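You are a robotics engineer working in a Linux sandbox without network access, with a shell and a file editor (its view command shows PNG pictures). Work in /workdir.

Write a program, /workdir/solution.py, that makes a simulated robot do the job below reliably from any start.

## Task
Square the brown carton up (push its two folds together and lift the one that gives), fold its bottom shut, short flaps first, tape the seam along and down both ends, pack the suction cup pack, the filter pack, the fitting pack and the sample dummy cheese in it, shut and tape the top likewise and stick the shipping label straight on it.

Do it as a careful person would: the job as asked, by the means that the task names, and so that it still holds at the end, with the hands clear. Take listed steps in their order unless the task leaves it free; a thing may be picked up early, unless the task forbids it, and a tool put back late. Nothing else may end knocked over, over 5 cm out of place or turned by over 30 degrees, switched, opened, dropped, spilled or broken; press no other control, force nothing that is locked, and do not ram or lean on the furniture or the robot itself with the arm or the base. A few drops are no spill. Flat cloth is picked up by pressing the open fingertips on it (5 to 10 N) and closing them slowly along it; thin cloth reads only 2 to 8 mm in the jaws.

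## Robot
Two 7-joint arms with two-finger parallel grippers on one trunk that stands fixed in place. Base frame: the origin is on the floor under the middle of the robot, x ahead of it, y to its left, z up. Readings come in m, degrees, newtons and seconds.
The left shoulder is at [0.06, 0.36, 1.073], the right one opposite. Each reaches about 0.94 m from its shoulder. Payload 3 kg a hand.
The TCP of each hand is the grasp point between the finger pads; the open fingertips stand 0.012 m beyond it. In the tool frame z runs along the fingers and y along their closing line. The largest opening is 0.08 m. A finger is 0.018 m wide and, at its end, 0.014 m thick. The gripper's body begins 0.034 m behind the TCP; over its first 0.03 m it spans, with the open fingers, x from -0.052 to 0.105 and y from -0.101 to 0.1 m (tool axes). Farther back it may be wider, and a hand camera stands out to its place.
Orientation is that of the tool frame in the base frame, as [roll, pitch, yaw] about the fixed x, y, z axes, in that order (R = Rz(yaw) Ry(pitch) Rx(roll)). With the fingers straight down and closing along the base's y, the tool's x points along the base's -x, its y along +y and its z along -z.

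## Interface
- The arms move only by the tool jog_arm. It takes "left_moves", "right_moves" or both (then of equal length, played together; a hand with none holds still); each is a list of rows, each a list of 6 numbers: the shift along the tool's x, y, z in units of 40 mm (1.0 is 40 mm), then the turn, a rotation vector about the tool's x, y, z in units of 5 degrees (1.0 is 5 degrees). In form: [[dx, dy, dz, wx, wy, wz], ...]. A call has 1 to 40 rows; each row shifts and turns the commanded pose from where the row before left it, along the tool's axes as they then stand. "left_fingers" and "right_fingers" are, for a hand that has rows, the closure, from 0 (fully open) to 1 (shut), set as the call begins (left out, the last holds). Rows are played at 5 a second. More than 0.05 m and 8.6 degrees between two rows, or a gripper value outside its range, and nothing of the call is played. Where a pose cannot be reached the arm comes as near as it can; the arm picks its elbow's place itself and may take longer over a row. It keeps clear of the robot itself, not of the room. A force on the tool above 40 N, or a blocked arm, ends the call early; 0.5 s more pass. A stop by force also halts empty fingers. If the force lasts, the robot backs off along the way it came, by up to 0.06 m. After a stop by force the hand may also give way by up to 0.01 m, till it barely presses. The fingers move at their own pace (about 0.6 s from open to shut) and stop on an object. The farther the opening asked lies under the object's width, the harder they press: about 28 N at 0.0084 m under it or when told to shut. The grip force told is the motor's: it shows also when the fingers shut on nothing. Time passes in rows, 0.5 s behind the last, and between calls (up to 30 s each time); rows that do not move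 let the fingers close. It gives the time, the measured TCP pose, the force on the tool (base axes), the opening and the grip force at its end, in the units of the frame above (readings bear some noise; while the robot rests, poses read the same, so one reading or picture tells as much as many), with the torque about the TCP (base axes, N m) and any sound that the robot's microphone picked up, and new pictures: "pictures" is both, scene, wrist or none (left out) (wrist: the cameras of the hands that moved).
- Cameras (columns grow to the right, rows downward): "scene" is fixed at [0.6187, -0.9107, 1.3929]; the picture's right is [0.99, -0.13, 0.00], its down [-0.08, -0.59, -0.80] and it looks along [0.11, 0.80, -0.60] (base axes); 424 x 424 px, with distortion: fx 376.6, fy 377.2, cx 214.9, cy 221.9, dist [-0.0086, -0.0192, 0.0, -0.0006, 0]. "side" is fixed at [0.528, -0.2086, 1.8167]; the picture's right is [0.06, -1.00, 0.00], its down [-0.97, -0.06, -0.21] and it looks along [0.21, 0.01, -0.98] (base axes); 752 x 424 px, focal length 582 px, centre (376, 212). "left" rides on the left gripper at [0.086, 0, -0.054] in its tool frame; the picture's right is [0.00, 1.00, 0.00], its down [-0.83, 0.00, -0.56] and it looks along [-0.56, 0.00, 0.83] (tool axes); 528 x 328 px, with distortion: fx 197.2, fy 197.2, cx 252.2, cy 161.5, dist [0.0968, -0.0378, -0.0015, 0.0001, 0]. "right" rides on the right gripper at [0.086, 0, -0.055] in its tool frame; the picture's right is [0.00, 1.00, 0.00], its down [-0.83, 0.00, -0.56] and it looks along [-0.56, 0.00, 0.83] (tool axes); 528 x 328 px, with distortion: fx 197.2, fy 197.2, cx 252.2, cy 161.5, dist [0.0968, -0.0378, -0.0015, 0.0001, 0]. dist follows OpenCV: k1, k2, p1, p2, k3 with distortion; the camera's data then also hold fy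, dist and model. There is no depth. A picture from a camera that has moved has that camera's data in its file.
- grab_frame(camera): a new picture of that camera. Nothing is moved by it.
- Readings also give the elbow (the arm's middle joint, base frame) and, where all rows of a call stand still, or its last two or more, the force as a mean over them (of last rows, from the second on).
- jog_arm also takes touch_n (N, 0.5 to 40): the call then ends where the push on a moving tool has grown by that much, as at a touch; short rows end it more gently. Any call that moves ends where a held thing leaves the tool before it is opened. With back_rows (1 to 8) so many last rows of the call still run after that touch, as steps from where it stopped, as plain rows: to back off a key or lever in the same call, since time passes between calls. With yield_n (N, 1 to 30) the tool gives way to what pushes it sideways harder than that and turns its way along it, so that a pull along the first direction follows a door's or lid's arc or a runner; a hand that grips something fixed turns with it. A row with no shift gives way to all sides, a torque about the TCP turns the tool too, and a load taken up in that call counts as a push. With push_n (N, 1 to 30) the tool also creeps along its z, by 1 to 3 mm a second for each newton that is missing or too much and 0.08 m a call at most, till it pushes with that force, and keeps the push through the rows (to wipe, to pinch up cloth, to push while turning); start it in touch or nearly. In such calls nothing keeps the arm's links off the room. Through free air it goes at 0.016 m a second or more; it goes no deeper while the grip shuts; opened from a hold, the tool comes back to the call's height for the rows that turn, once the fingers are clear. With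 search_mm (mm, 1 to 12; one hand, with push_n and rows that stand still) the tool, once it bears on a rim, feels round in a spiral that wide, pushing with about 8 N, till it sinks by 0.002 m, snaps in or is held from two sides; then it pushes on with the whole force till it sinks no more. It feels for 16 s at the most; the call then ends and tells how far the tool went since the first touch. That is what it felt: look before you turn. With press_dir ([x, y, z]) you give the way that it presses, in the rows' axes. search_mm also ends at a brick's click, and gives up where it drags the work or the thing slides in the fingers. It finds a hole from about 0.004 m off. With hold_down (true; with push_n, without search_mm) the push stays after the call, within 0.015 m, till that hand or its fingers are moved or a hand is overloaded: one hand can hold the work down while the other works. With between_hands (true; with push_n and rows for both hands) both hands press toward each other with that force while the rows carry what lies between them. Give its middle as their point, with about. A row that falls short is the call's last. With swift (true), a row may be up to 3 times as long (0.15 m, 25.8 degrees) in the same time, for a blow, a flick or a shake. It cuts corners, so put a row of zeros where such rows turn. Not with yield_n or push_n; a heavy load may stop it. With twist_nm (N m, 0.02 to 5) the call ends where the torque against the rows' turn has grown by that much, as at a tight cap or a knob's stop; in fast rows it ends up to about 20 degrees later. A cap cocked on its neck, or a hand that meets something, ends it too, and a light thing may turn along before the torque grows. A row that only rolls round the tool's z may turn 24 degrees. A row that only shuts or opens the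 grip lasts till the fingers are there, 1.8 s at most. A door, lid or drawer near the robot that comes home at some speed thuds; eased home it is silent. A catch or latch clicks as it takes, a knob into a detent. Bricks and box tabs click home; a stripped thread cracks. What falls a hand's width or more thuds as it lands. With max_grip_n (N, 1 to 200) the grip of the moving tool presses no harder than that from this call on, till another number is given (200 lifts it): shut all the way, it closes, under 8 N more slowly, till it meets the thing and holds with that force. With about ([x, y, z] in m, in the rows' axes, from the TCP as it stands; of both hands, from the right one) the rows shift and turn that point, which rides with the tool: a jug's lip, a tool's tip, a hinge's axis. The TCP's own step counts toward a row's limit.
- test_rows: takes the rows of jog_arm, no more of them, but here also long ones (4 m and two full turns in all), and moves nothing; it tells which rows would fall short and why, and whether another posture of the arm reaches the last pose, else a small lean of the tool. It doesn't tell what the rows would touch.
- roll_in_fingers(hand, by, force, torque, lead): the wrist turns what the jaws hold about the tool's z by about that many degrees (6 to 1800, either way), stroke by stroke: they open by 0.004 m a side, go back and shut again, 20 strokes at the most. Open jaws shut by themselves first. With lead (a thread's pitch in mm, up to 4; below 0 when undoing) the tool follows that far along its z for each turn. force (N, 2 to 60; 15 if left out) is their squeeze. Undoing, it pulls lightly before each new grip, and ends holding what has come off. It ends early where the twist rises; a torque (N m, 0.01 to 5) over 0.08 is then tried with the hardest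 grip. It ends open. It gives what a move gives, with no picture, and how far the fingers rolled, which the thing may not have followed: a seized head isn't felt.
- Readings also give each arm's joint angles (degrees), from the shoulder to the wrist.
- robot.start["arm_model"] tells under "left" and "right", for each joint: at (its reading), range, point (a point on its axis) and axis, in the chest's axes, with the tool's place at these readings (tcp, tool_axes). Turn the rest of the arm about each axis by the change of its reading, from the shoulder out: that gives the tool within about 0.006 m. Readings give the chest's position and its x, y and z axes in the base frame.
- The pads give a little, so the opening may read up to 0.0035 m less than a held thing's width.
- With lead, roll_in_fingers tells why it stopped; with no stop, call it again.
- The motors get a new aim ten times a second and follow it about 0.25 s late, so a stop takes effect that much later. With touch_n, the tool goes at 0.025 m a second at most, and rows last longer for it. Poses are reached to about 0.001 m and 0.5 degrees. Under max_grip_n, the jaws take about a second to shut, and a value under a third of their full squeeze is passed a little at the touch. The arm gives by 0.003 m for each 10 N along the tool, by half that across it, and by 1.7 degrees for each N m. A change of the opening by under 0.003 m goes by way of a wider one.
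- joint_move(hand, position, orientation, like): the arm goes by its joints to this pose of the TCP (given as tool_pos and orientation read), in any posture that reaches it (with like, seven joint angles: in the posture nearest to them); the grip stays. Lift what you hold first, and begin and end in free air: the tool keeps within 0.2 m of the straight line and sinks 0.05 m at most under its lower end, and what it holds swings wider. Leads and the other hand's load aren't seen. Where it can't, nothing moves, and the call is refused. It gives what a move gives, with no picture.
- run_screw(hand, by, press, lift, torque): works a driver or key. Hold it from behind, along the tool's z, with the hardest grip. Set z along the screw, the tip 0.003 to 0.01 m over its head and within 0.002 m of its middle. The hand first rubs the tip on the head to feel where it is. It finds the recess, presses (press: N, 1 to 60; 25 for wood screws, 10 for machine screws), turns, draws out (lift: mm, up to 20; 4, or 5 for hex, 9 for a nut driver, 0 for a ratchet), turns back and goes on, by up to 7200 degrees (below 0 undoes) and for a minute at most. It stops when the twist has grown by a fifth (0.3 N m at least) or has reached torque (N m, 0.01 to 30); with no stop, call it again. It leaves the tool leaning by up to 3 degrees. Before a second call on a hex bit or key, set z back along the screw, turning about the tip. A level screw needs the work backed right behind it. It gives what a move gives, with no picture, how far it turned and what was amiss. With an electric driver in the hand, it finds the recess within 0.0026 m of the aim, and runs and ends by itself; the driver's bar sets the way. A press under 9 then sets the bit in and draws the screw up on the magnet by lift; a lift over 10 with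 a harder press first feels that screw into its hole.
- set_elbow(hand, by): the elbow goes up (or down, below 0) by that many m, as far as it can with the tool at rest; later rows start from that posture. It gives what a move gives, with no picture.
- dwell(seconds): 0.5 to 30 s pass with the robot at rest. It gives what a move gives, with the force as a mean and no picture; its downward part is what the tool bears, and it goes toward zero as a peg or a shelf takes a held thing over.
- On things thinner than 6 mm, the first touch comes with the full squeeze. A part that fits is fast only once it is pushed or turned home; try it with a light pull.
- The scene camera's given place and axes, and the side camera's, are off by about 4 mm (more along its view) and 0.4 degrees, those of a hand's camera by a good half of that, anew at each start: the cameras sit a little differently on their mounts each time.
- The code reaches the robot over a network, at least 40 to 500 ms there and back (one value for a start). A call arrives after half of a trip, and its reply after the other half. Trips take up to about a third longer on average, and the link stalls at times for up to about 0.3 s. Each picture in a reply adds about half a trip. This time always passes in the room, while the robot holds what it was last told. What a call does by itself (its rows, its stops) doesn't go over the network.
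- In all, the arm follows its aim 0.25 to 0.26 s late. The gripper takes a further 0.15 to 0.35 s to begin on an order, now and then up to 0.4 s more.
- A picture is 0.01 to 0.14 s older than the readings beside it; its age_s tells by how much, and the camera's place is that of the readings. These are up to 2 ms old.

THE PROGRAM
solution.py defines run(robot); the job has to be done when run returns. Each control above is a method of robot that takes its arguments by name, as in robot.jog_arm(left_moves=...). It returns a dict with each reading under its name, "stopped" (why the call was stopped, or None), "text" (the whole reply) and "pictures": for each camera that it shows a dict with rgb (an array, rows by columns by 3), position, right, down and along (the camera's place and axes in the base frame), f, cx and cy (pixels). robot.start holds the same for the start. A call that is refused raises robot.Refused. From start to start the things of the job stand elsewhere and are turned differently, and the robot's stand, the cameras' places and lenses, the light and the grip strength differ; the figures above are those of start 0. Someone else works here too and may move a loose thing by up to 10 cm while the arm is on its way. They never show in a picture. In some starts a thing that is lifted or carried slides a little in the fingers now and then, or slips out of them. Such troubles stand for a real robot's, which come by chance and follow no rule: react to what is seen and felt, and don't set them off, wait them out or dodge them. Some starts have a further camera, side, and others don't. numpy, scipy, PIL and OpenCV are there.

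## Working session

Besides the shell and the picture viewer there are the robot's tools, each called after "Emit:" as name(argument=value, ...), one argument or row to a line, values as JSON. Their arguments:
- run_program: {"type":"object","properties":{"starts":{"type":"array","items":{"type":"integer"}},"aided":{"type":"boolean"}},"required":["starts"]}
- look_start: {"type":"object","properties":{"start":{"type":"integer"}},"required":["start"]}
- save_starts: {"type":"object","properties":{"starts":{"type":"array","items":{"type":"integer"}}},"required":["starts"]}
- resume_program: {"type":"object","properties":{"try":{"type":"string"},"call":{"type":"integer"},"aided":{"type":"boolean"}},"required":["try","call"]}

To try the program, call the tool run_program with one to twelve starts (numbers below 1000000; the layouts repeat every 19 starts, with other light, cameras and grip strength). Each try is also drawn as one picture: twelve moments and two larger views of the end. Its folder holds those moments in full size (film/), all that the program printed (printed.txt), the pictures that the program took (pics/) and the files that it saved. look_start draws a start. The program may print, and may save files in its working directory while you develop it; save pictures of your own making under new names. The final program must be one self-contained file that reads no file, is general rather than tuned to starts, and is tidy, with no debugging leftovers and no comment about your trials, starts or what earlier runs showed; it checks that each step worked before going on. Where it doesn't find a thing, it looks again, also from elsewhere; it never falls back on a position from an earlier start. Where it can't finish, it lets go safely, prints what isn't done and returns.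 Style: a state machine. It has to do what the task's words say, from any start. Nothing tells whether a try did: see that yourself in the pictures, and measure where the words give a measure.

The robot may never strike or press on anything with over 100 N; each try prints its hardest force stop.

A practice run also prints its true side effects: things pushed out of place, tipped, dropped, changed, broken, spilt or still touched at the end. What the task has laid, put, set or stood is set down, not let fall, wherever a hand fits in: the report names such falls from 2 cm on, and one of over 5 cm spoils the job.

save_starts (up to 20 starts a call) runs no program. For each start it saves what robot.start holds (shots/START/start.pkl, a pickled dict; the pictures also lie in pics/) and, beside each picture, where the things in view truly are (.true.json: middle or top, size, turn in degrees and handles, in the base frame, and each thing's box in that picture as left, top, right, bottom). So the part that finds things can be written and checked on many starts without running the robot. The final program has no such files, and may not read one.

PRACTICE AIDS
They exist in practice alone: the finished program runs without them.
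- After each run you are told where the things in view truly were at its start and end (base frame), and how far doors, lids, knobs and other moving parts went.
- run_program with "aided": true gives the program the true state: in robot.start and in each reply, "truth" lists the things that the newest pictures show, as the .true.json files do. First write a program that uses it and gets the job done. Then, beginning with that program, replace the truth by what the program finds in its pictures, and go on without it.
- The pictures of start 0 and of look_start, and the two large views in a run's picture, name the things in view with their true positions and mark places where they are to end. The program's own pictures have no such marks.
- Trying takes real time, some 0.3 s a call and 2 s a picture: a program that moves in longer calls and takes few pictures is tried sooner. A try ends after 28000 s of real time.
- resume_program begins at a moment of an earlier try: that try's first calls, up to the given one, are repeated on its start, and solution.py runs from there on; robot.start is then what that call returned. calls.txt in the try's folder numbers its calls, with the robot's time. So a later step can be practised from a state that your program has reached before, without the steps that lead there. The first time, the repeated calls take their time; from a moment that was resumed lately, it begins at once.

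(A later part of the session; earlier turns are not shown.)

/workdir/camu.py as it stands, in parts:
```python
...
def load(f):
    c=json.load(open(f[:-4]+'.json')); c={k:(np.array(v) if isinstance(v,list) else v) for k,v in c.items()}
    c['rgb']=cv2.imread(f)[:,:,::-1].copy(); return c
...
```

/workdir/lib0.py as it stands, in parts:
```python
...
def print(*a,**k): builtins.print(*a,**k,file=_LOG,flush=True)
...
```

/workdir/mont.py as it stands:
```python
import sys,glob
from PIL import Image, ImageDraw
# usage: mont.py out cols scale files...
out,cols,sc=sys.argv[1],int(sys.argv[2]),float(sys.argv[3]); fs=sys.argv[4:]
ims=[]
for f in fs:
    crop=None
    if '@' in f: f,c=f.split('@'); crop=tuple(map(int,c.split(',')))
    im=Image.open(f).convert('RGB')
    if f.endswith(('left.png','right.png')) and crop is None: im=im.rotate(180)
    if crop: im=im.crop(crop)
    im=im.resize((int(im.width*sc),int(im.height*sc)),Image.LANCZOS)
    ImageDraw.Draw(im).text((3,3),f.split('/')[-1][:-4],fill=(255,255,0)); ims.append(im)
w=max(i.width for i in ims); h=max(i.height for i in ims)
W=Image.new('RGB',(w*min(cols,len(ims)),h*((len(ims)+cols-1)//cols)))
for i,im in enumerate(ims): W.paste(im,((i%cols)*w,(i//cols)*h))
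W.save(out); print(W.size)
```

```bash
cd /workdir; R=$(ls -d runs/* | tail -1); echo $R; cut -c1-170 $R/log.txt | sed -E 's/truth \[[^]]*\]//; s/ (bt|ft|lt|rt|bw|rw|lb|rb)=[-0-9]+//g'; tail -1 $R/calls.txt; python3 mont.py v/a.png 3 .9 $(ls $R/pics/*_scene.png | tail -21 | sed -n '1p;16p;21p')
```

```text
runs/011_start2
    truth None None None bb=0 fb=0 lw=63
[grip] t=49.2 l:[0.5584, -0.1614, 0.8785] F[0.2, -0.8, 0.7] w0.0032 r:[0.4995, -0.4985, 1.049] F[-0.3, 0.9, -0.1] w0.048
   >> left hand out of reach, approached as far as the arm can: row 24 (row 24: the arm is stretched; short by 0.007 m and 3.0 degrees)
[up] t=56.5 stop=None
    l [0.7137, -0.19, 0.9895] [177.1, 22.2, 89.0] F [-0.2, -0.5, -0.5] T [0.02, -0.05, 0.01] w 0.0032 28.2 q [25.1, 71.7, 43.3, 28.7, -26.0, 69.7, -49.1]
    r [0.4994, -0.4987, 1.0489] [179.8, 0.4, -179.9] F [-0.4, -0.9, 0.1] T [0.05, 0.02, 0.02] w 0.048 0.2 q [4.5, -14.6, -21.3, 137.1, -6.0, 56.3, -13.0]
     -90.0 85 bb=-2 fb=0 lw=59
   >> left hand out of reach, approached as far as the arm can: row 2 (row 2: the arm is stretched; short by 0.004 m and 1.0 degrees)
[down] t=58.2 l:[0.7143, -0.188, 0.9863] F[0.8, -0.7, -0.1] w0.0032 r:[0.4995, -0.4984, 1.049] F[0.8, 0.3, 0.0] w0.048
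     -90.0 85 bb=-2 fb=0 lw=59
[r] t=63.0 stop=None
    l [0.714, -0.1881, 0.9863] [177.5, 22.0, 89.2] F [0.6, -0.7, -0.6] T [0.08, -0.09, 0.0] w 0.0032 28.4 q [26.4, 72.4, 40.6, 26.4, -23.3, 70.6, -50.0]
    r [0.5821, -0.2588, 0.974] [-179.9, 15.2, -90.0] F [0.1, 0.5, 0.1] T [-0.01, -0.03, -0.02] w 0.048 0.1 q [25.4, 4.1, -18.0, 129.8, 22.9, 46.5, -98.3]
[grip] t=65.5 l:[0.7139, -0.188, 0.9858] F[-0.2, -0.2, -2.4] w0.0032 r:[0.5821, -0.2592, 0.9738] F[1.0, -0.6, 0.8] w0.0032
     -90.0 85 bb=-2 fb=4 lw=60
   >> left hand out of reach, approached as far as the arm can: row 1 (row 1: the arm is stretched; short by 0.005 m and 2.0 degrees)
62 tau 0.111 [ 0.   1.2 -0.2]     -90.0 87 bb=-2 fb=3 lw=62
   >> left hand out of reach, approached as far as the arm can: row 1 (row 1: the arm is stretched; short by 0.005 m and 1.0 degrees)
66 tau 0.009 [0.3 0.9 0. ]     -90.0 87 bb=-2 fb=2 lw=65
75 tau 0.014 [-0.2 -0.1  0.3]     -90.0 86 bb=-4 fb=4 lw=75
90 tau 0.122 [0.8 1.  0.6]     -90.0 86 bb=-4 fb=3 lw=90
105 tau 0.086 [1.7 1.1 1.2]     -90.0 87 bb=-4 fb=3 lw=105
120 tau 0.194 [1.5 3.1 0.8]     -90.0 87 bb=-3 fb=2 lw=120
110 tau 0.063 [1.4 1.1 1.8]     -90.0 87 bb=-4 fb=3 lw=110
100 tau 0.127 [1.5 1.2 0.9]     -90.0 86 bb=-4 fb=3 lw=100
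90 tau 0.145 [1.3 1.3 1.5]     -90.0 87 bb=-4 fb=3 lw=90
80 tau 0.004 [ 2.6 -0.7  0.6]     -90.0 87 bb=-4 fb=3 lw=80
   >> left hand out of reach, approached as far as the arm can: row 2 (row 2: the arm is stretched; short by 0.006 m and 0.0 degrees)
70 tau 0.058 [-0.1  0.5  1.3]     -90.0 86 bb=-4 fb=4 lw=71
90 tau 0.084 [0.5 0.8 0.1]     -90.0 87 bb=-3 fb=3 lw=91
110 tau 0.293 [1.9 2.9 1.1]     -90.0 87 bb=-3 fb=3 lw=111
120 tau 0.190 [3.2 2.5 0.7]     -90.0 87 bb=-3 fb=2 lw=122
120 tau 0.106 [1.9 1.9 0.3]     -90.0 88 bb=-3 fb=2 lw=122
110 tau 0.164 [ 0.9  1.4 -0.2]     -90.0 88 bb=-3 fb=2 lw=111
100 tau 0.113 [1.8 1.3 0.5]     -90.0 88 bb=-3 fb=2 lw=101
90 tau 0.038 [1.2 0.9 0.9]     -90.0 87 bb=-3 fb=2 lw=91
80 tau -0.038 [-0.4 -0.8  1.2]     -90.0 87 bb=-3 fb=2 lw=80
70 tau -0.056 [-1.2  0.1 -0.7]     -90.0 86 bb=-3 fb=3 lw=71
90 tau -0.031 [ 0.8 -0.3  0.5]     -90.0 88 bb=-2 fb=2 lw=91
110 tau 0.109 [0.6 1.  0.4]     -90.0 88 bb=-2 fb=1 lw=111
130 tau 0.182 [ 0.9  2.9 -1. ]     -90.0 89 bb=-2 fb=1 lw=131
150 tau 1.202 [-0.3 15.3  1.1]     -82.0 89 bb=-3 fb=0 lw=135
135 tau 0.260 [1.2 4.  0.9]     -90.0 89 bb=-1 fb=0 lw=135
120 tau 0.068 [0.6 0.6 0.8]     -90.0 89 bb=-1 fb=1 lw=121
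105 tau 0.045 [0.9 0.  0.7]     -90.0 88 bb=-2 fb=1 lw=105
90 tau -0.008 [ 1.   0.1 -0.3]     -90.0 88 bb=-3 fb=2 lw=90
80 tau 0.018 [-0.2  0.1 -0.4]     -90.0 87 bb=-3 fb=2 lw=80
105 184.8 s grab_frame
(1143, 381)
```

View /workdir/v/a.png

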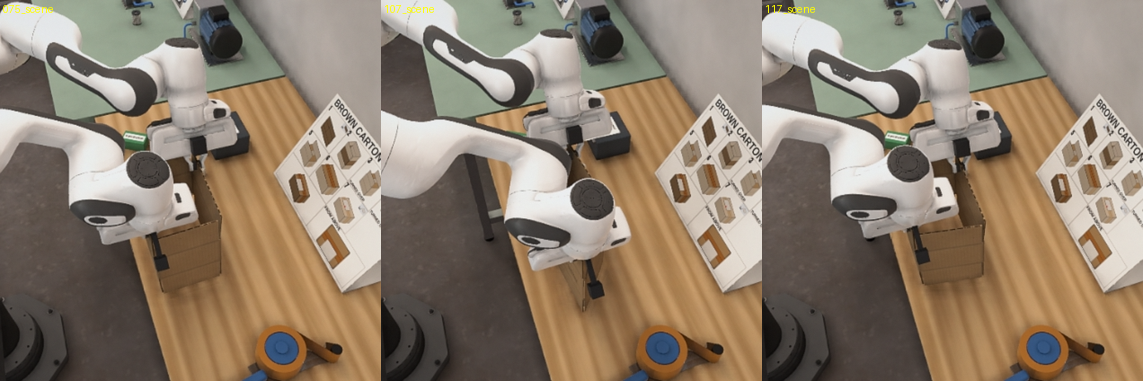

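```bash
cd /workdir; ls; cat lib0.py
```

```text
camu.py
e1.py
exp_square.py
kin.py
lib0.py
mont.py
pics
runs
shots
solution.py
start0
v
import numpy as np, json, time, builtins
_LOG=open('log.txt','w')
def print(*a,**k): builtins.print(*a,**k,file=_LOG,flush=True)
from scipy.spatial.transform import Rotation as Rot
np.set_printoptions(precision=4, suppress=True, linewidth=160)
def rpy(o): return Rot.from_euler('xyz', o, degrees=True).as_matrix()
def rot(axis, deg):
    a=np.array(axis,float); return Rot.from_rotvec(a/np.linalg.norm(a)*np.radians(deg)).as_matrix()
X,Y,Z=np.eye(3)
DOWN=np.diag([-1.,1,-1])
class Rig:
    def __init__(s, robot):
        s.r=robot; s.last=robot.start; s.truth={}
        s.note(robot.start)
        s.cmd={h:s.meas(h) for h in ('left','right')}
    def note(s,o):
        s.last=o
        t=o.get('truth')
        if t:
            for x in (t['things'] if isinstance(t,dict) else t): s.truth[x['name']]=x
    def meas(s,h): return np.array(s.last[h+'_tool_pos']), rpy(s.last[h+'_orientation'])
    def F(s,h): return np.array(s.last[h+'_contact_force'])
    def show(s,tag=''):
        o=s.last
        print(f"[{tag}] t={o['time']:.1f} stop={o['stopped']}")
        for h in ('left','right'):
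            print('   ',h[0],o[h+'_tool_pos'],o[h+'_orientation'],'F',o[h+'_contact_force'],'T',o[h+'_ft_torque'],'w',o[h+'_grip_width'],o[h+'_grasp_force'],'q',o[h+'_joint angles'])
    def rows(s,p,R,path):
        out=[]
        for q,S in path:
            out.append([*(R.T@(q-p)/0.04),*(np.degrees(Rot.from_matrix(R.T@S).as_rotvec())/5)]); p,R=q,S
        return [[float(x) for x in r] for r in out]
    def move(s,left=None,right=None,step=0.03,ang=8,lf=None,rf=None,**kw):
        T={h:v for h,v in (('left',left),('right',right)) if v is not None}
        T={h:(v if isinstance(v,list) else [v]) for h,v in T.items()}
        n=max(len(v) for v in T.values())
        start={h:s.cmd[h] for h in T}; paths={h:[] for h in T}; cur=dict(start)
        for i in range(n):
            k=1
            for h,v in T.items():
                q,S=v[min(i,len(v)-1)]; p,R=cur[h]
                k=max(k,int(np.ceil(np.linalg.norm(np.array(q)-p)/step-1e-6)),int(np.ceil(np.degrees(Rot.from_matrix(R.T@S).magnitude())/ang-1e-6)))
            for h,v in T.items():
                q,S=v[min(i,len(v)-1)]; q=np.array(q,float); p,R=cur[h]; w=Rot.from_matrix(R.T@S).as_rotvec()
                paths[h]+=[(p+(q-p)*j/k,R@Rot.from_rotvec(w*j/k).as_matrix()) for j in range(1,k+1)]; cur[h]=(q,S)
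        N=len(next(iter(paths.values())))
        for a in range(0,N,40):
            args=dict(kw)
            if a+40<N: args.pop('pictures',None)
            for h in T:
                args[h+'_moves']=s.rows(*s.cmd[h],paths[h][a:a+40])
            if lf is not None: args['left_fingers']=lf
            if rf is not None: args['right_fingers']=rf
            o=s.r.jog_arm(**args); s.note(o)
            short='out of reach' in o['text']
            for h in T:
                s.cmd[h]=paths[h][a:a+40][-1] if not (o['stopped'] or short or 'push_n' in kw) else s.meas(h)
            for l in o['text'].split('\n'):
                if not l.startswith(('time','left_','right_','chest','stopped')) and 'joints allow' not in l: print('   >>',l)
            if o['stopped']: print('STOP',o['stopped'][:90])
            if o['stopped'] or short: break
        return o
    def grab(s,c):
        o=s.r.grab_frame(camera=c)
        t=o.get('truth')
        if t:
            for x in (t['things'] if isinstance(t,dict) else t): s.truth[x['name']]=x
        return o['pictures'][c]
def lookat(eye,target,up=-Z):
    a=np.array(target,float)-eye; a/=np.linalg.norm(a)
    r=np.cross(a,up); r/=np.linalg.norm(r); d=np.cross(a,r)
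    C=np.array([[0,1,0],[-.8271,0,-.5621],[-.5621,0,.8271]]).T
    R=np.array([r,d,a]).T@C.T
    R=Rot.from_matrix(R).as_matrix()
    return np.array(eye)-R@np.array([.086,0,-.0545]),R
def brief(g,tag,h=('left','right')):
    o=g.last
    print(f"[{tag}] t={o['time']:.1f}",*[f"{k[0]}:{o[k+'_tool_pos']} F{o[k+'_contact_force']} w{o[k+'_grip_width']}" for k in h])
def angles(g,cam='scene'):
    old=g.truth; g.truth={}
    g.grab(cam); new=g.truth; g.truth={**old,**new}
    c=new.get('brown carton',{})
    print('    truth',c.get('centre'),c.get('yaw'),c.get('tilt'),*sorted(''.join(w[0] for w in k.split()[2:4])+'='+str(round(v['now'])) for k,v in new.items() if 'now' in v))
def zaxis(z,xhint):
    z=np.array(z,float); z/=np.linalg.norm(z); x=np.array(xhint,float); x-=z*(x@z); x/=np.linalg.norm(x)
    return np.array([x,np.cross(z,x),z]).T
```

```bash
cd /workdir; cat exp_square.py; echo ------; cat e1.py; echo -----; cat kin.py; echo ----; cat camu.py; cat mont.py
```

```text
def run(robot):
    g=Rig(robot)
    c=g.truth['brown carton']; u=rot(Z,c['yaw'])@X; v=np.cross(Z,u); c0=np.array(c['centre']); c0[2]=.74
    P=lambda a,b,z: c0+a*u+b*v+z*Z
    def RLf(l): t=np.radians(l); return zaxis(-Z*np.cos(t)+u*np.sin(t),-u)
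    def RRf(l): t=np.radians(l); return zaxis(-Z*np.cos(t)-u*np.sin(t),-u)
    RL=RLf(0); RR=RRf(20)
    pl=P(-.105-.014,0,.015); pr=P(.255+.022,0,.017)
    g.move(left=[(pl+.12*Z,RL),(pl+.02*Z,RL),(pl,RL)],right=[(pr+.12*Z,RR),(pr+.02*Z,RR),(pr,RR)],lf=.4,rf=.4); g.show('at')
    pd=list(RR.T@-u)
    g.move(right=[(pr,RR)]*12,push_n=9,press_dir=pd); g.cmd['right']=g.meas('right'); brief(g,'touch')
    pl1,pr1=g.meas('left')[0],g.meas('right')[0]
    A0=pl1+.0095*u; A0[2]=.745; C0=A0+.36*u
    oL=RL.T@(pl1-A0); oR=RR.T@(pr1-C0); print(oL,oR)
    def pose(th,al,lL,lR,pre=0.,shift=0.):
        t,a=np.radians([th,al]); B=A0+(.21+shift)*u
        A=B+.21*(-u*np.cos(a)+Z*np.sin(a)); C=B+.15*(u*np.cos(t-a)+Z*np.sin(t-a))
        d=(C-A)/np.linalg.norm(C-A); A=A+d*pre; C=C-d*pre
        return (A+RLf(lL)@oL,RLf(lL)),(C+RRf(lR)@oR,RRf(lR))
    for k,(th,al,lL,lR) in enumerate([(10,0,0,20),(20,0,0,16),(30,0,0,12),(40,2,3,10),(50,10,10,10),(60,18,16,12),(75,28,22,15),(90,35,28,18),(105,38,34,18),(118,40,40,18),(105,38,34,15),(97,35,30,12),(93,28,28,5),(92,20,28,0)]):
        l,r=pose(th,al,lL,lR,pre=.0015,shift=.0005*max(0,th-40) if k<10 else .039)
        g.move(left=l,right=r,step=.008,ang=3); brief(g,(th,al)); angles(g)
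    l,r=g.cmd['left'],g.cmd['right']
    g.move(left=(l[0]-.02*u+.0*Z,l[1]),right=(r[0]+.01*u,r[1]),step=.004); angles(g)
    g.move(left=(l[0]-.04*u+.15*Z,l[1]),right=(r[0]+.04*u+.1*Z,r[1])); angles(g)
    robot.dwell(seconds=10); angles(g)
------
def run(robot):
    g=Rig(robot); angles(g)
    c={'yaw':-91.}; u=rot(Z,c['yaw'])@X; v=np.cross(Z,u)
    f=np.array(g.truth['brown carton back bottom flap']['centre'])
    p=f-.021*v-.07*u
    Rh=rot(Z,-22)@zaxis(v,-u)
    g.move(right=(np.array([.5,-.5,1.05]),DOWN),left=(np.array([.52,-.1,1.02]),zaxis(-Z,-u)),lf=.3)
    g.move(left=[(p-.07*v+.03*Z,Rh),(p-.05*v,Rh),(p,Rh)]); 
    g.move(left=[(p,Rh)]*5,lf=1); brief(g,'grip')
    g.move(left=(p+.04*Z,Rh),step=.01)
    top=np.array([.72,-.19,.74+.248-.017+.02]); R=rot(Y,90)@rot(Z,-90-c['yaw'])@Rh
    g.move(left=[(np.array([.62,-.19,.97]),rot(Y,45)@Rh),(top,R)],step=.015,ang=4); g.show('up'); angles(g)
    g.move(left=(top-.019*Z,R),step=.004); brief(g,'down'); angles(g)
    f=np.array(g.truth['brown carton front bottom flap']['centre']); th0=g.truth['brown carton left wall']['now']
    q=f+[0,-.075,.021]; RR=rot(X,15)@zaxis(-Z,-Y)
    g.move(right=[(q+[0,-.1,.08],RR),(q+.05*Z,RR),(q,RR)],rf=.4); g.show('r')
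    g.move(right=[(q,RR)]*5,rf=1); brief(g,'grip'); angles(g)
    pl=g.cmd['left'][0]+.006*Z; q=q+.006*Z
    def at(th,n=8):
        d=.153*np.array([np.sin(np.radians(th))-np.sin(np.radians(th0)),-np.cos(np.radians(th))+np.cos(np.radians(th0)),0])
        l=(pl+.3*d*[0,1,0],R); r=(q-d*[1,.7,0],RR)
        g.move(left=[l]*n,right=[r]*n,step=.01)
        t=np.array([np.cos(np.radians(th)),np.sin(np.radians(th)),0])
        print(th,'tau %.3f'%(.153*(g.F('right')-g.F('left'))@t/2),g.F('right'),end=''); angles(g)
    for th in (62,66,75,90,105,120,110,100,90,80,70,90,110,120): at(th)
    robot.dwell(seconds=30); at(120)
    for th in (110,100,90,80,70,90,110,130,150,135,120,105,90,80): at(th)
-----
import numpy as np
from scipy.spatial.transform import Rotation as Rot
np.set_printoptions(precision=3, suppress=True, linewidth=160)
X,Y,Z=np.eye(3)
DOWN=np.diag([-1.,1,-1])
def rot(axis, deg):
    a=np.array(axis,float); return Rot.from_rotvec(a/np.linalg.norm(a)*np.radians(deg)).as_matrix()
def zaxis(z,xhint):
    z=np.array(z,float); z/=np.linalg.norm(z); x=np.array(xhint,float); x=x-z*(x@z); x/=np.linalg.norm(x)
    return np.array([x,np.cross(z,x),z]).T
import pickle
M=pickle.load(open('/workdir/shots/0/start.pkl','rb'))['arm_model']
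def rv(a,t):
    K=np.array([[0,-a[2],a[1]],[a[2],0,-a[0]],[-a[1],a[0],0]]); return np.eye(3)+np.sin(t)*K+(1-np.cos(t))*K@K
class Arm:
    def __init__(s,h):
        m=M[h]; s.at=np.array(m['at']); s.lim=np.array(m['range']); s.P=np.array(m['point'])+[0,0,1.073]
        s.A=np.array(m['axis']); s.A/=np.linalg.norm(s.A,axis=1)[:,None]; s.tcp=np.array(m['tcp'])+[0,0,1.073]; s.R0=Rot.from_matrix(np.array(m['tool_axes']).T).as_matrix()
    def fk(s,q):
        R=np.eye(3); t=np.zeros(3); P=[];A=[]
        for i in range(7):
            P.append(R@s.P[i]+t); A.append(R@s.A[i])
            r=rv(s.A[i],np.radians(q[i]-s.at[i])); t=t+R@(s.P[i]-r@s.P[i]); R=R@r
        return R@s.tcp+t,R@s.R0,np.array(P),np.array(A)
    def ik(s,p,R,q,it=60,center=0.3):
        q=np.array(q,float); mid=s.lim.mean(1); half=(s.lim[:,1]-s.lim[:,0])/2
        for k in range(it):
            pp,RR,P,A=s.fk(q)
            e=np.r_[p-pp,0.3*Rot.from_matrix(R@RR.T).as_rotvec()]
            J=np.r_[np.cross(A,pp-P).T,0.3*A.T]
            Ji=J.T@np.linalg.inv(J@J.T+1e-4*np.eye(6))
            g=-center*((q-mid)/half)**5*(k<it-8)
            d=Ji@e+(np.eye(7)-np.linalg.pinv(J)@J)@g
            d*=min(1,0.2/max(1e-9,abs(d).max()))
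            q=np.clip(q+np.degrees(d),s.lim[:,0],s.lim[:,1])
        pp,RR,P,A=s.fk(q)
        return q,np.linalg.norm(p-pp)+0.3*Rot.from_matrix(R@RR.T).magnitude()
    def margin(s,q): return np.minimum(q-s.lim[:,0],s.lim[:,1]-q)
    def follow(s,poses,q=None,n=6,show=True):
        q=s.at.copy() if q is None else q; out=[]
        for p,R in poses:
            p0,R0,_,_=s.fk(q); w=Rot.from_matrix(R0.T@R).as_rotvec(); worst=0; mm=999
            for j in range(1,n+1):
                q,e=s.ik(p0+(np.array(p)-p0)*j/n,R0@Rot.from_rotvec(w*j/n).as_matrix(),q,it=22); worst=max(worst,e); mm=min(mm,s.margin(q).min())
            out.append((q,worst,mm))
            if show: print('  ',np.array(p),'q',np.round(q).astype(int),'err %.3f'%worst,'margin %.0f'%mm,'j',s.margin(q).argmin()+1,'elbow',np.round(s.fk(q)[2][3],2))
        return out
L,Rr=Arm('left'),Arm('right')
----
import numpy as np, cv2, json
def load(f):
    c=json.load(open(f[:-4]+'.json')); c={k:(np.array(v) if isinstance(v,list) else v) for k,v in c.items()}
    c['rgb']=cv2.imread(f)[:,:,::-1].copy(); return c
def project(c,P):
    P=np.asarray(P,float)-c['position']; z=P@c['along']; x=P@c['right']/z; y=P@c['down']/z
    if 'dist' in c:
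        k1,k2,p1,p2,k3=c['dist']; r=np.minimum(x*x+y*y,2.6); d=1+k1*r+k2*r*r+k3*r**3
        x,y=x*d+2*p1*x*y+p2*(r+2*x*x),y*d+p1*(r+2*y*y)+2*p2*x*y
    return np.stack([x*c['f']+c['cx'],y*c.get('fy',c['f'])+c['cy']],-1)
def plane(c,o,ex,ey,xr,yr,res):
    xs=np.arange(*xr,res); ys=np.arange(yr[1],yr[0],-res)
    P=np.array(o)+xs[None,:,None]*np.array(ex)+ys[:,None,None]*np.array(ey)
    uv=project(c,P).astype('f4'); return cv2.remap(c['rgb'],uv[...,0],uv[...,1],cv2.INTER_CUBIC)
def grid(im,xr,yr,res,step=.02):
    im=im.copy()
    for x in np.arange(np.ceil(xr[0]/step)*step,xr[1],step):
        i=int(round((x-xr[0])/res)); im[::3,min(i,im.shape[1]-1)]=(0,255,255); cv2.putText(im,'%d'%round(x*1000),(i+1,10),0,.35,(255,255,255))
    for y in np.arange(np.ceil(yr[0]/step)*step,yr[1],step):
        i=int(round((yr[1]-y)/res)); im[min(i,im.shape[0]-1),::3]=(0,255,255); cv2.putText(im,'%d'%round(y*1000),(1,i-2),0,.35,(255,255,255))
    return im
import sys,glob
from PIL import Image, ImageDraw
# usage: mont.py out cols scale files...
out,cols,sc=sys.argv[1],int(sys.argv[2]),float(sys.argv[3]); fs=sys.argv[4:]
ims=[]
for f in fs:
    crop=None
    if '@' in f: f,c=f.split('@'); crop=tuple(map(int,c.split(',')))
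    im=Image.open(f).convert('RGB')
    if f.endswith(('left.png','right.png')) and crop is None: im=im.rotate(180)
    if crop: im=im.crop(crop)
    im=im.resize((int(im.width*sc),int(im.height*sc)),Image.LANCZOS)
    ImageDraw.Draw(im).text((3,3),f.split('/')[-1][:-4],fill=(255,255,0)); ims.append(im)
w=max(i.width for i in ims); h=max(i.height for i in ims)
W=Image.new('RGB',(w*min(cols,len(ims)),h*((len(ims)+cols-1)//cols)))
for i,im in enumerate(ims): W.paste(im,((i%cols)*w,(i//cols)*h))
W.save(out); print(W.size)
```

View /workdir/start0/pics/000_scene.png

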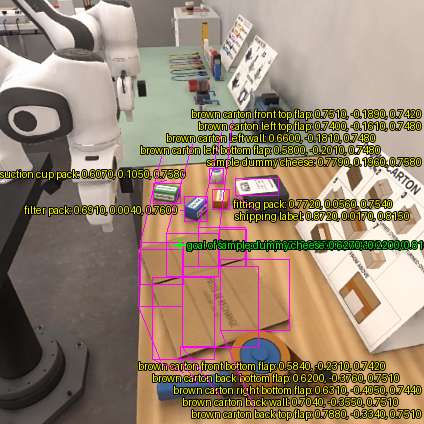

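View /workdir/start0/pics/000_side.png

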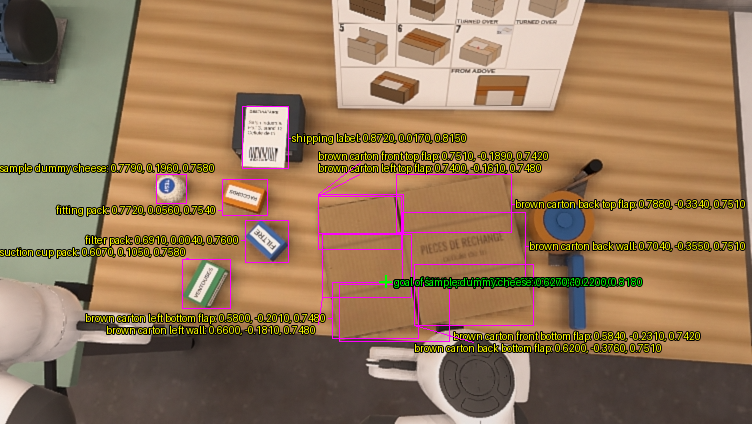

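```bash
cd /workdir; ls runs; tail -42 runs/011_start2/log.txt | cut -c1-220; python3 - <<'E'
import json,glob
for f in sorted(glob.glob('shots/2/pics/*side*.true.json')):
    t=json.load(open(f))
    for x in (t['things'] if isinstance(t,dict) else t): print({k:v for k,v in x.items() if k!='box'})
    if isinstance(t,dict): print({k:v for k,v in t.items() if k!='things'})
E
```

```text
002_start0
003_start0
004_start0
005_start0
006_start2
007_start2
008_start2
009_start2
010_start2
011_start2
    r [0.4994, -0.4987, 1.0489] [179.8, 0.4, -179.9] F [-0.4, -0.9, 0.1] T [0.05, 0.02, 0.02] w 0.048 0.2 q [4.5, -14.6, -21.3, 137.1, -6.0, 56.3, -13.0]
    truth [0.589, -0.184, 0.87] -90.0 85 bb=-2 bt=0 bw=121 fb=0 ft=1 lb=0 lt=-1 lw=59 rb=0 rw=59
   >> left hand out of reach, approached as far as the arm can: row 2 (row 2: the arm is stretched; short by 0.004 m and 1.0 degrees)
[down] t=58.2 l:[0.7143, -0.188, 0.9863] F[0.8, -0.7, -0.1] w0.0032 r:[0.4995, -0.4984, 1.049] F[0.8, 0.3, 0.0] w0.048
    truth [0.589, -0.182, 0.867] -90.0 85 bb=-2 bt=0 bw=121 fb=0 ft=1 lb=0 lt=-1 lw=59 rb=0 rw=59
[r] t=63.0 stop=None
    l [0.714, -0.1881, 0.9863] [177.5, 22.0, 89.2] F [0.6, -0.7, -0.6] T [0.08, -0.09, 0.0] w 0.0032 28.4 q [26.4, 72.4, 40.6, 26.4, -23.3, 70.6, -50.0]
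    r [0.5821, -0.2588, 0.974] [-179.9, 15.2, -90.0] F [0.1, 0.5, 0.1] T [-0.01, -0.03, -0.02] w 0.048 0.1 q [25.4, 4.1, -18.0, 129.8, 22.9, 46.5, -98.3]
[grip] t=65.5 l:[0.7139, -0.188, 0.9858] F[-0.2, -0.2, -2.4] w0.0032 r:[0.5821, -0.2592, 0.9738] F[1.0, -0.6, 0.8] w0.0032
    truth [0.587, -0.182, 0.867] -90.0 85 bb=-2 bt=0 bw=120 fb=4 ft=1 lb=0 lw=60 rb=0 rt=0 rw=60
   >> left hand out of reach, approached as far as the arm can: row 1 (row 1: the arm is stretched; short by 0.005 m and 2.0 degrees)
62 tau 0.111 [ 0.   1.2 -0.2]    truth [0.581, -0.186, 0.872] -90.0 87 bb=-2 bt=0 bw=118 fb=3 ft=1 lb=0 lw=62 rb=0 rt=0 rw=62
   >> left hand out of reach, approached as far as the arm can: row 1 (row 1: the arm is stretched; short by 0.005 m and 1.0 degrees)
66 tau 0.009 [0.3 0.9 0. ]    truth [0.576, -0.192, 0.873] -90.0 87 bb=-2 bt=0 bw=115 fb=2 ft=1 lb=0 lw=65 rb=0 rt=0 rw=65
75 tau 0.014 [-0.2 -0.1  0.3]    truth [0.569, -0.208, 0.874] -90.0 86 bb=-4 bt=0 bw=105 fb=4 ft=1 lb=0 lw=75 rb=0 rt=0 rw=75
90 tau 0.122 [0.8 1.  0.6]    truth [0.563, -0.234, 0.875] -90.0 86 bb=-4 bt=0 bw=90 fb=3 ft=1 lb=0 lw=90 rb=0 rt=0 rw=90
105 tau 0.086 [1.7 1.1 1.2]    truth [0.568, -0.262, 0.875] -90.0 87 bb=-4 bt=0 bw=75 fb=3 lb=0 lt=-1 lw=105 rb=0 rt=0 rw=105
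120 tau 0.194 [1.5 3.1 0.8]    truth [0.583, -0.288, 0.876] -90.0 87 bb=-3 bt=0 bw=60 fb=2 lb=0 lt=-1 lw=120 rb=0 rt=0 rw=120
110 tau 0.063 [1.4 1.1 1.8]    truth [0.573, -0.27, 0.875] -90.0 87 bb=-4 bt=0 bw=70 fb=3 lb=0 lt=-1 lw=110 rb=0 rt=0 rw=110
100 tau 0.127 [1.5 1.2 0.9]    truth [0.566, -0.253, 0.874] -90.0 86 bb=-4 bt=0 bw=80 fb=3 lb=0 lt=-1 lw=100 rb=0 rt=0 rw=100
90 tau 0.145 [1.3 1.3 1.5]    truth [0.563, -0.234, 0.875] -90.0 87 bb=-4 bt=0 bw=90 fb=3 ft=1 lb=0 lw=90 rb=0 rt=0 rw=90
80 tau 0.004 [ 2.6 -0.7  0.6]    truth [0.564, -0.215, 0.876] -90.0 87 bb=-4 bt=0 bw=100 fb=3 ft=1 lb=0 lw=80 rb=0 rt=0 rw=80
   >> left hand out of reach, approached as far as the arm can: row 2 (row 2: the arm is stretched; short by 0.006 m and 0.0 degrees)
70 tau 0.058 [-0.1  0.5  1.3]    truth [0.57, -0.197, 0.875] -90.0 86 bb=-4 bt=0 bw=109 fb=4 ft=1 lb=0 lw=71 rb=0 rt=0 rw=71
90 tau 0.084 [0.5 0.8 0.1]    truth [0.564, -0.235, 0.874] -90.0 87 bb=-3 bt=0 bw=89 fb=3 ft=1 lb=0 lw=91 rb=0 rt=0 rw=91
110 tau 0.293 [1.9 2.9 1.1]    truth [0.573, -0.271, 0.874] -90.0 87 bb=-3 bt=0 bw=69 fb=3 lb=0 lt=-1 lw=111 rb=0 rt=0 rw=111
120 tau 0.190 [3.2 2.5 0.7]    truth [0.585, -0.288, 0.874] -90.0 87 bb=-3 bt=0 bw=58 fb=2 lb=0 lt=-1 lw=122 rb=0 rt=0 rw=122
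120 tau 0.106 [1.9 1.9 0.3]    truth [0.584, -0.287, 0.875] -90.0 88 bb=-3 bt=0 bw=58 fb=2 lb=0 lt=-1 lw=122 rb=0 rt=0 rw=122
110 tau 0.164 [ 0.9  1.4 -0.2]    truth [0.573, -0.27, 0.874] -90.0 88 bb=-3 bt=0 bw=69 fb=2 lb=0 lt=-1 lw=111 rb=0 rt=0 rw=111
100 tau 0.113 [1.8 1.3 0.5]    truth [0.566, -0.252, 0.875] -90.0 88 bb=-3 bt=0 bw=79 fb=2 lb=0 lt=-1 lw=101 rb=0 rt=0 rw=101
90 tau 0.038 [1.2 0.9 0.9]    truth [0.563, -0.234, 0.875] -90.0 87 bb=-3 bt=0 bw=89 fb=2 ft=1 lb=0 lw=91 rb=0 rt=0 rw=91
80 tau -0.038 [-0.4 -0.8  1.2]    truth [0.566, -0.214, 0.876] -90.0 87 bb=-3 bt=0 bw=100 fb=2 ft=1 lb=0 lw=80 rb=0 rt=0 rw=80
70 tau -0.056 [-1.2  0.1 -0.7]    truth [0.572, -0.196, 0.875] -90.0 86 bb=-3 bt=0 bw=109 fb=3 ft=1 lb=0 lw=71 rb=0 rt=0 rw=71
90 tau -0.031 [ 0.8 -0.3  0.5]    truth [0.563, -0.233, 0.877] -90.0 88 bb=-2 bt=0 bw=89 fb=2 ft=1 lb=0 lw=91 rb=0 rt=0 rw=91
110 tau 0.109 [0.6 1.  0.4]    truth [0.572, -0.27, 0.877] -90.0 88 bb=-2 bt=0 bw=69 fb=1 lb=0 lt=-1 lw=111 rb=0 rt=0 rw=111
130 tau 0.182 [ 0.9  2.9 -1. ]    truth [0.598, -0.301, 0.876] -90.0 89 bb=-2 bt=0 bw=49 fb=1 lb=0 lt=-1 lw=131 rb=-2 rt=0 rw=131
150 tau 1.202 [-0.3 15.3  1.1]    truth [0.629, -0.317, 0.876] -82.0 89 bb=-3 bt=0 bw=45 fb=0 lb=-2 lt=-1 lw=135 rb=-4 rt=0 rw=135
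135 tau 0.260 [1.2 4.  0.9]    truth [0.607, -0.305, 0.876] -90.0 89 bb=-1 bt=0 bw=45 fb=0 lb=-2 lt=-1 lw=135 rb=-3 rt=0 rw=135
120 tau 0.068 [0.6 0.6 0.8]    truth [0.583, -0.284, 0.876] -90.0 89 bb=-1 bt=0 bw=59 fb=1 lb=-2 lt=-1 lw=121 rb=-2 rt=0 rw=121
105 tau 0.045 [0.9 0.  0.7]    truth [0.567, -0.258, 0.876] -90.0 88 bb=-2 bt=0 bw=75 fb=1 lb=-2 lt=-1 lw=105 rb=-2 rt=0 rw=105
90 tau -0.008 [ 1.   0.1 -0.3]    truth [0.562, -0.232, 0.876] -90.0 88 bb=-3 bt=0 bw=90 fb=2 ft=1 lb=-2 lw=90 rb=-2 rt=0 rw=90
80 tau 0.018 [-0.2  0.1 -0.4]    truth [0.565, -0.213, 0.876] -90.0 87 bb=-3 bt=0 bw=100 fb=2 ft=1 lb=-2 lw=80 rb=-2 rt=0 rw=80
{'name': 'brown carton', 'centre': [0.665, -0.135, 0.742], 'size': [0.21, 0.096, 0.004], 'yaw': -91.0, 'tilt': 0, 'foot_top_z': [0.74, 0.743]}
{'name': 'suction cup pack', 'centre': [0.629, 0.198, 0.758], 'size': [0.075, 0.046, 0.036], 'yaw': 148.0, 'tilt': 0, 'foot_top_z': [0.74, 0.776]}
{'name': 'brown carton inside', 'top': [0.623, -0.134, 0.818], 'size': [0.198, 0.138], 'yaw': -91.0}
{'name': 'filter pack', 'centre': [0.646, 0.057, 0.76], 'size': [0.062, 0.042, 0.04], 'yaw': 95.0, 'tilt': 0, 'foot_top_z': [0.74, 0.78]}
{'name': 'fitting pack', 'centre': [0.74, 0.186, 0.754], 'size': [0.07, 0.044, 0.028], 'yaw': 160.0, 'tilt': 0, 'foot_top_z': [0.74, 0.768]}
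{'name': 'sample dummy cheese', 'centre': [0.776, 0.021, 0.758], 'size': [0.05, 0.05, 0.036], 'yaw': -95.0, 'tilt': 0, 'foot_top_z': [0.74, 0.776]}
{'name': 'shipping label', 'centre': [0.87, 0.115, 0.815], 'size': [0.076, 0.114, 0.0], 'yaw': -90.0, 'tilt': 0, 'foot_top_z': [0.814, 0.816]}
{'name': 'brown carton back bottom flap', 'centre': [0.576, -0.283, 0.751], 'handles': [[0.546, -0.317, 0.751]], 'moves': 'turns', 'axis': [-0.02, -1.0, 0.0], 'pivot': [0.614, -0.284, 0.751], 'now': 0.0, 'shut_open': [90.0, 0.0]}
{'name': 'brown carton right bottom flap', 'centre': [0.579, -0.313, 0.744], 'handles': [[0.55, -0.289, 0.744]], 'moves': 'turns', 'axis': [0.02, 1.0, -0.03], 'pivot': [0.618, -0.314, 0.744], 'now': -0.0, 'shut_open': [90.0, 0.0]}
{'name': 'brown carton front bottom flap', 'centre': [0.579, -0.133, 0.742], 'handles': [[0.55, -0.099, 0.742]], 'moves': 'turns', 'axis': [0.02, 1.0, 0.0], 'pivot': [0.617, -0.134, 0.742], 'now': 0.0, 'shut_open': [90.0, 0.0]}
{'name': 'brown carton left bottom flap', 'centre': [0.584, -0.103, 0.748], 'handles': [[0.553, -0.127, 0.749]], 'moves': 'turns', 'axis': [-0.02, -1.0, 0.03], 'pivot': [0.622, -0.104, 0.748], 'now': 0.0, 'shut_open': [90.0, 0.0]}
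{'name': 'brown carton back wall', 'centre': [0.662, -0.285, 0.751], 'moves': 'turns', 'axis': [-1.0, 0.02, 0.0], 'pivot': [0.66, -0.39, 0.749], 'now': 178.0, 'shut_open': [90.0, 0.0]}
{'name': 'brown carton right wall', 'centre': [0.662, -0.315, 0.744], 'moves': 'turns', 'axis': [-1.0, 0.02, 0.0], 'pivot': [0.663, -0.24, 0.743], 'now': 2.0, 'shut_open': [90.0, 0.0]}
{'name': 'brown carton left wall', 'centre': [0.666, -0.105, 0.748], 'moves': 'turns', 'axis': [-1.0, 0.02, 0.0], 'pivot': [0.665, -0.18, 0.749], 'now': 2.0, 'shut_open': [90.0, 0.0]}
{'name': 'brown carton back top flap', 'centre': [0.749, -0.287, 0.751], 'handles': [[0.779, -0.287, 0.751]], 'moves': 'turns', 'axis': [0.02, 1.0, 0.0], 'pivot': [0.711, -0.286, 0.751], 'now': 0.0, 'shut_open': [90.0, 0.0]}
{'name': 'brown carton right top flap', 'centre': [0.744, -0.317, 0.744], 'handles': [[0.774, -0.317, 0.744]], 'moves': 'turns', 'axis': [-0.02, -1.0, 0.03], 'pivot': [0.706, -0.316, 0.744], 'now': -0.0, 'shut_open': [90.0, 0.0]}
{'time_s': 0.0}
```

```bash
cd /workdir; tail -70 runs/011_start2/calls.txt | cut -c1-140 | awk 'NR%3==0'; ls runs/011_start2/pics | tail -5; ls v | head -80
```

```text
38 49.2 s jog_arm
41 56.8 s grab_frame
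44 63.0 s jog_arm
47 66.9 s jog_arm
50 68.9 s grab_frame
53 74.9 s jog_arm
56 78.3 s grab_frame
59 84.6 s jog_arm
62 87.8 s grab_frame
65 93.5 s jog_arm
68 95.5 s grab_frame
71 102.0 s jog_arm
74 105.5 s grab_frame
77 139.0 s grab_frame
80 144.9 s jog_arm
83 148.3 s grab_frame
86 154.2 s jog_arm
89 157.8 s grab_frame
92 164.6 s jog_arm
95 168.4 s grab_frame
98 174.9 s jog_arm
101 178.6 s grab_frame
104 184.5 s jog_arm
113_scene.png
115_scene.json
115_scene.png
117_scene.json
117_scene.png
a.png
b.png
m0.png
m1.png
m2.png
```

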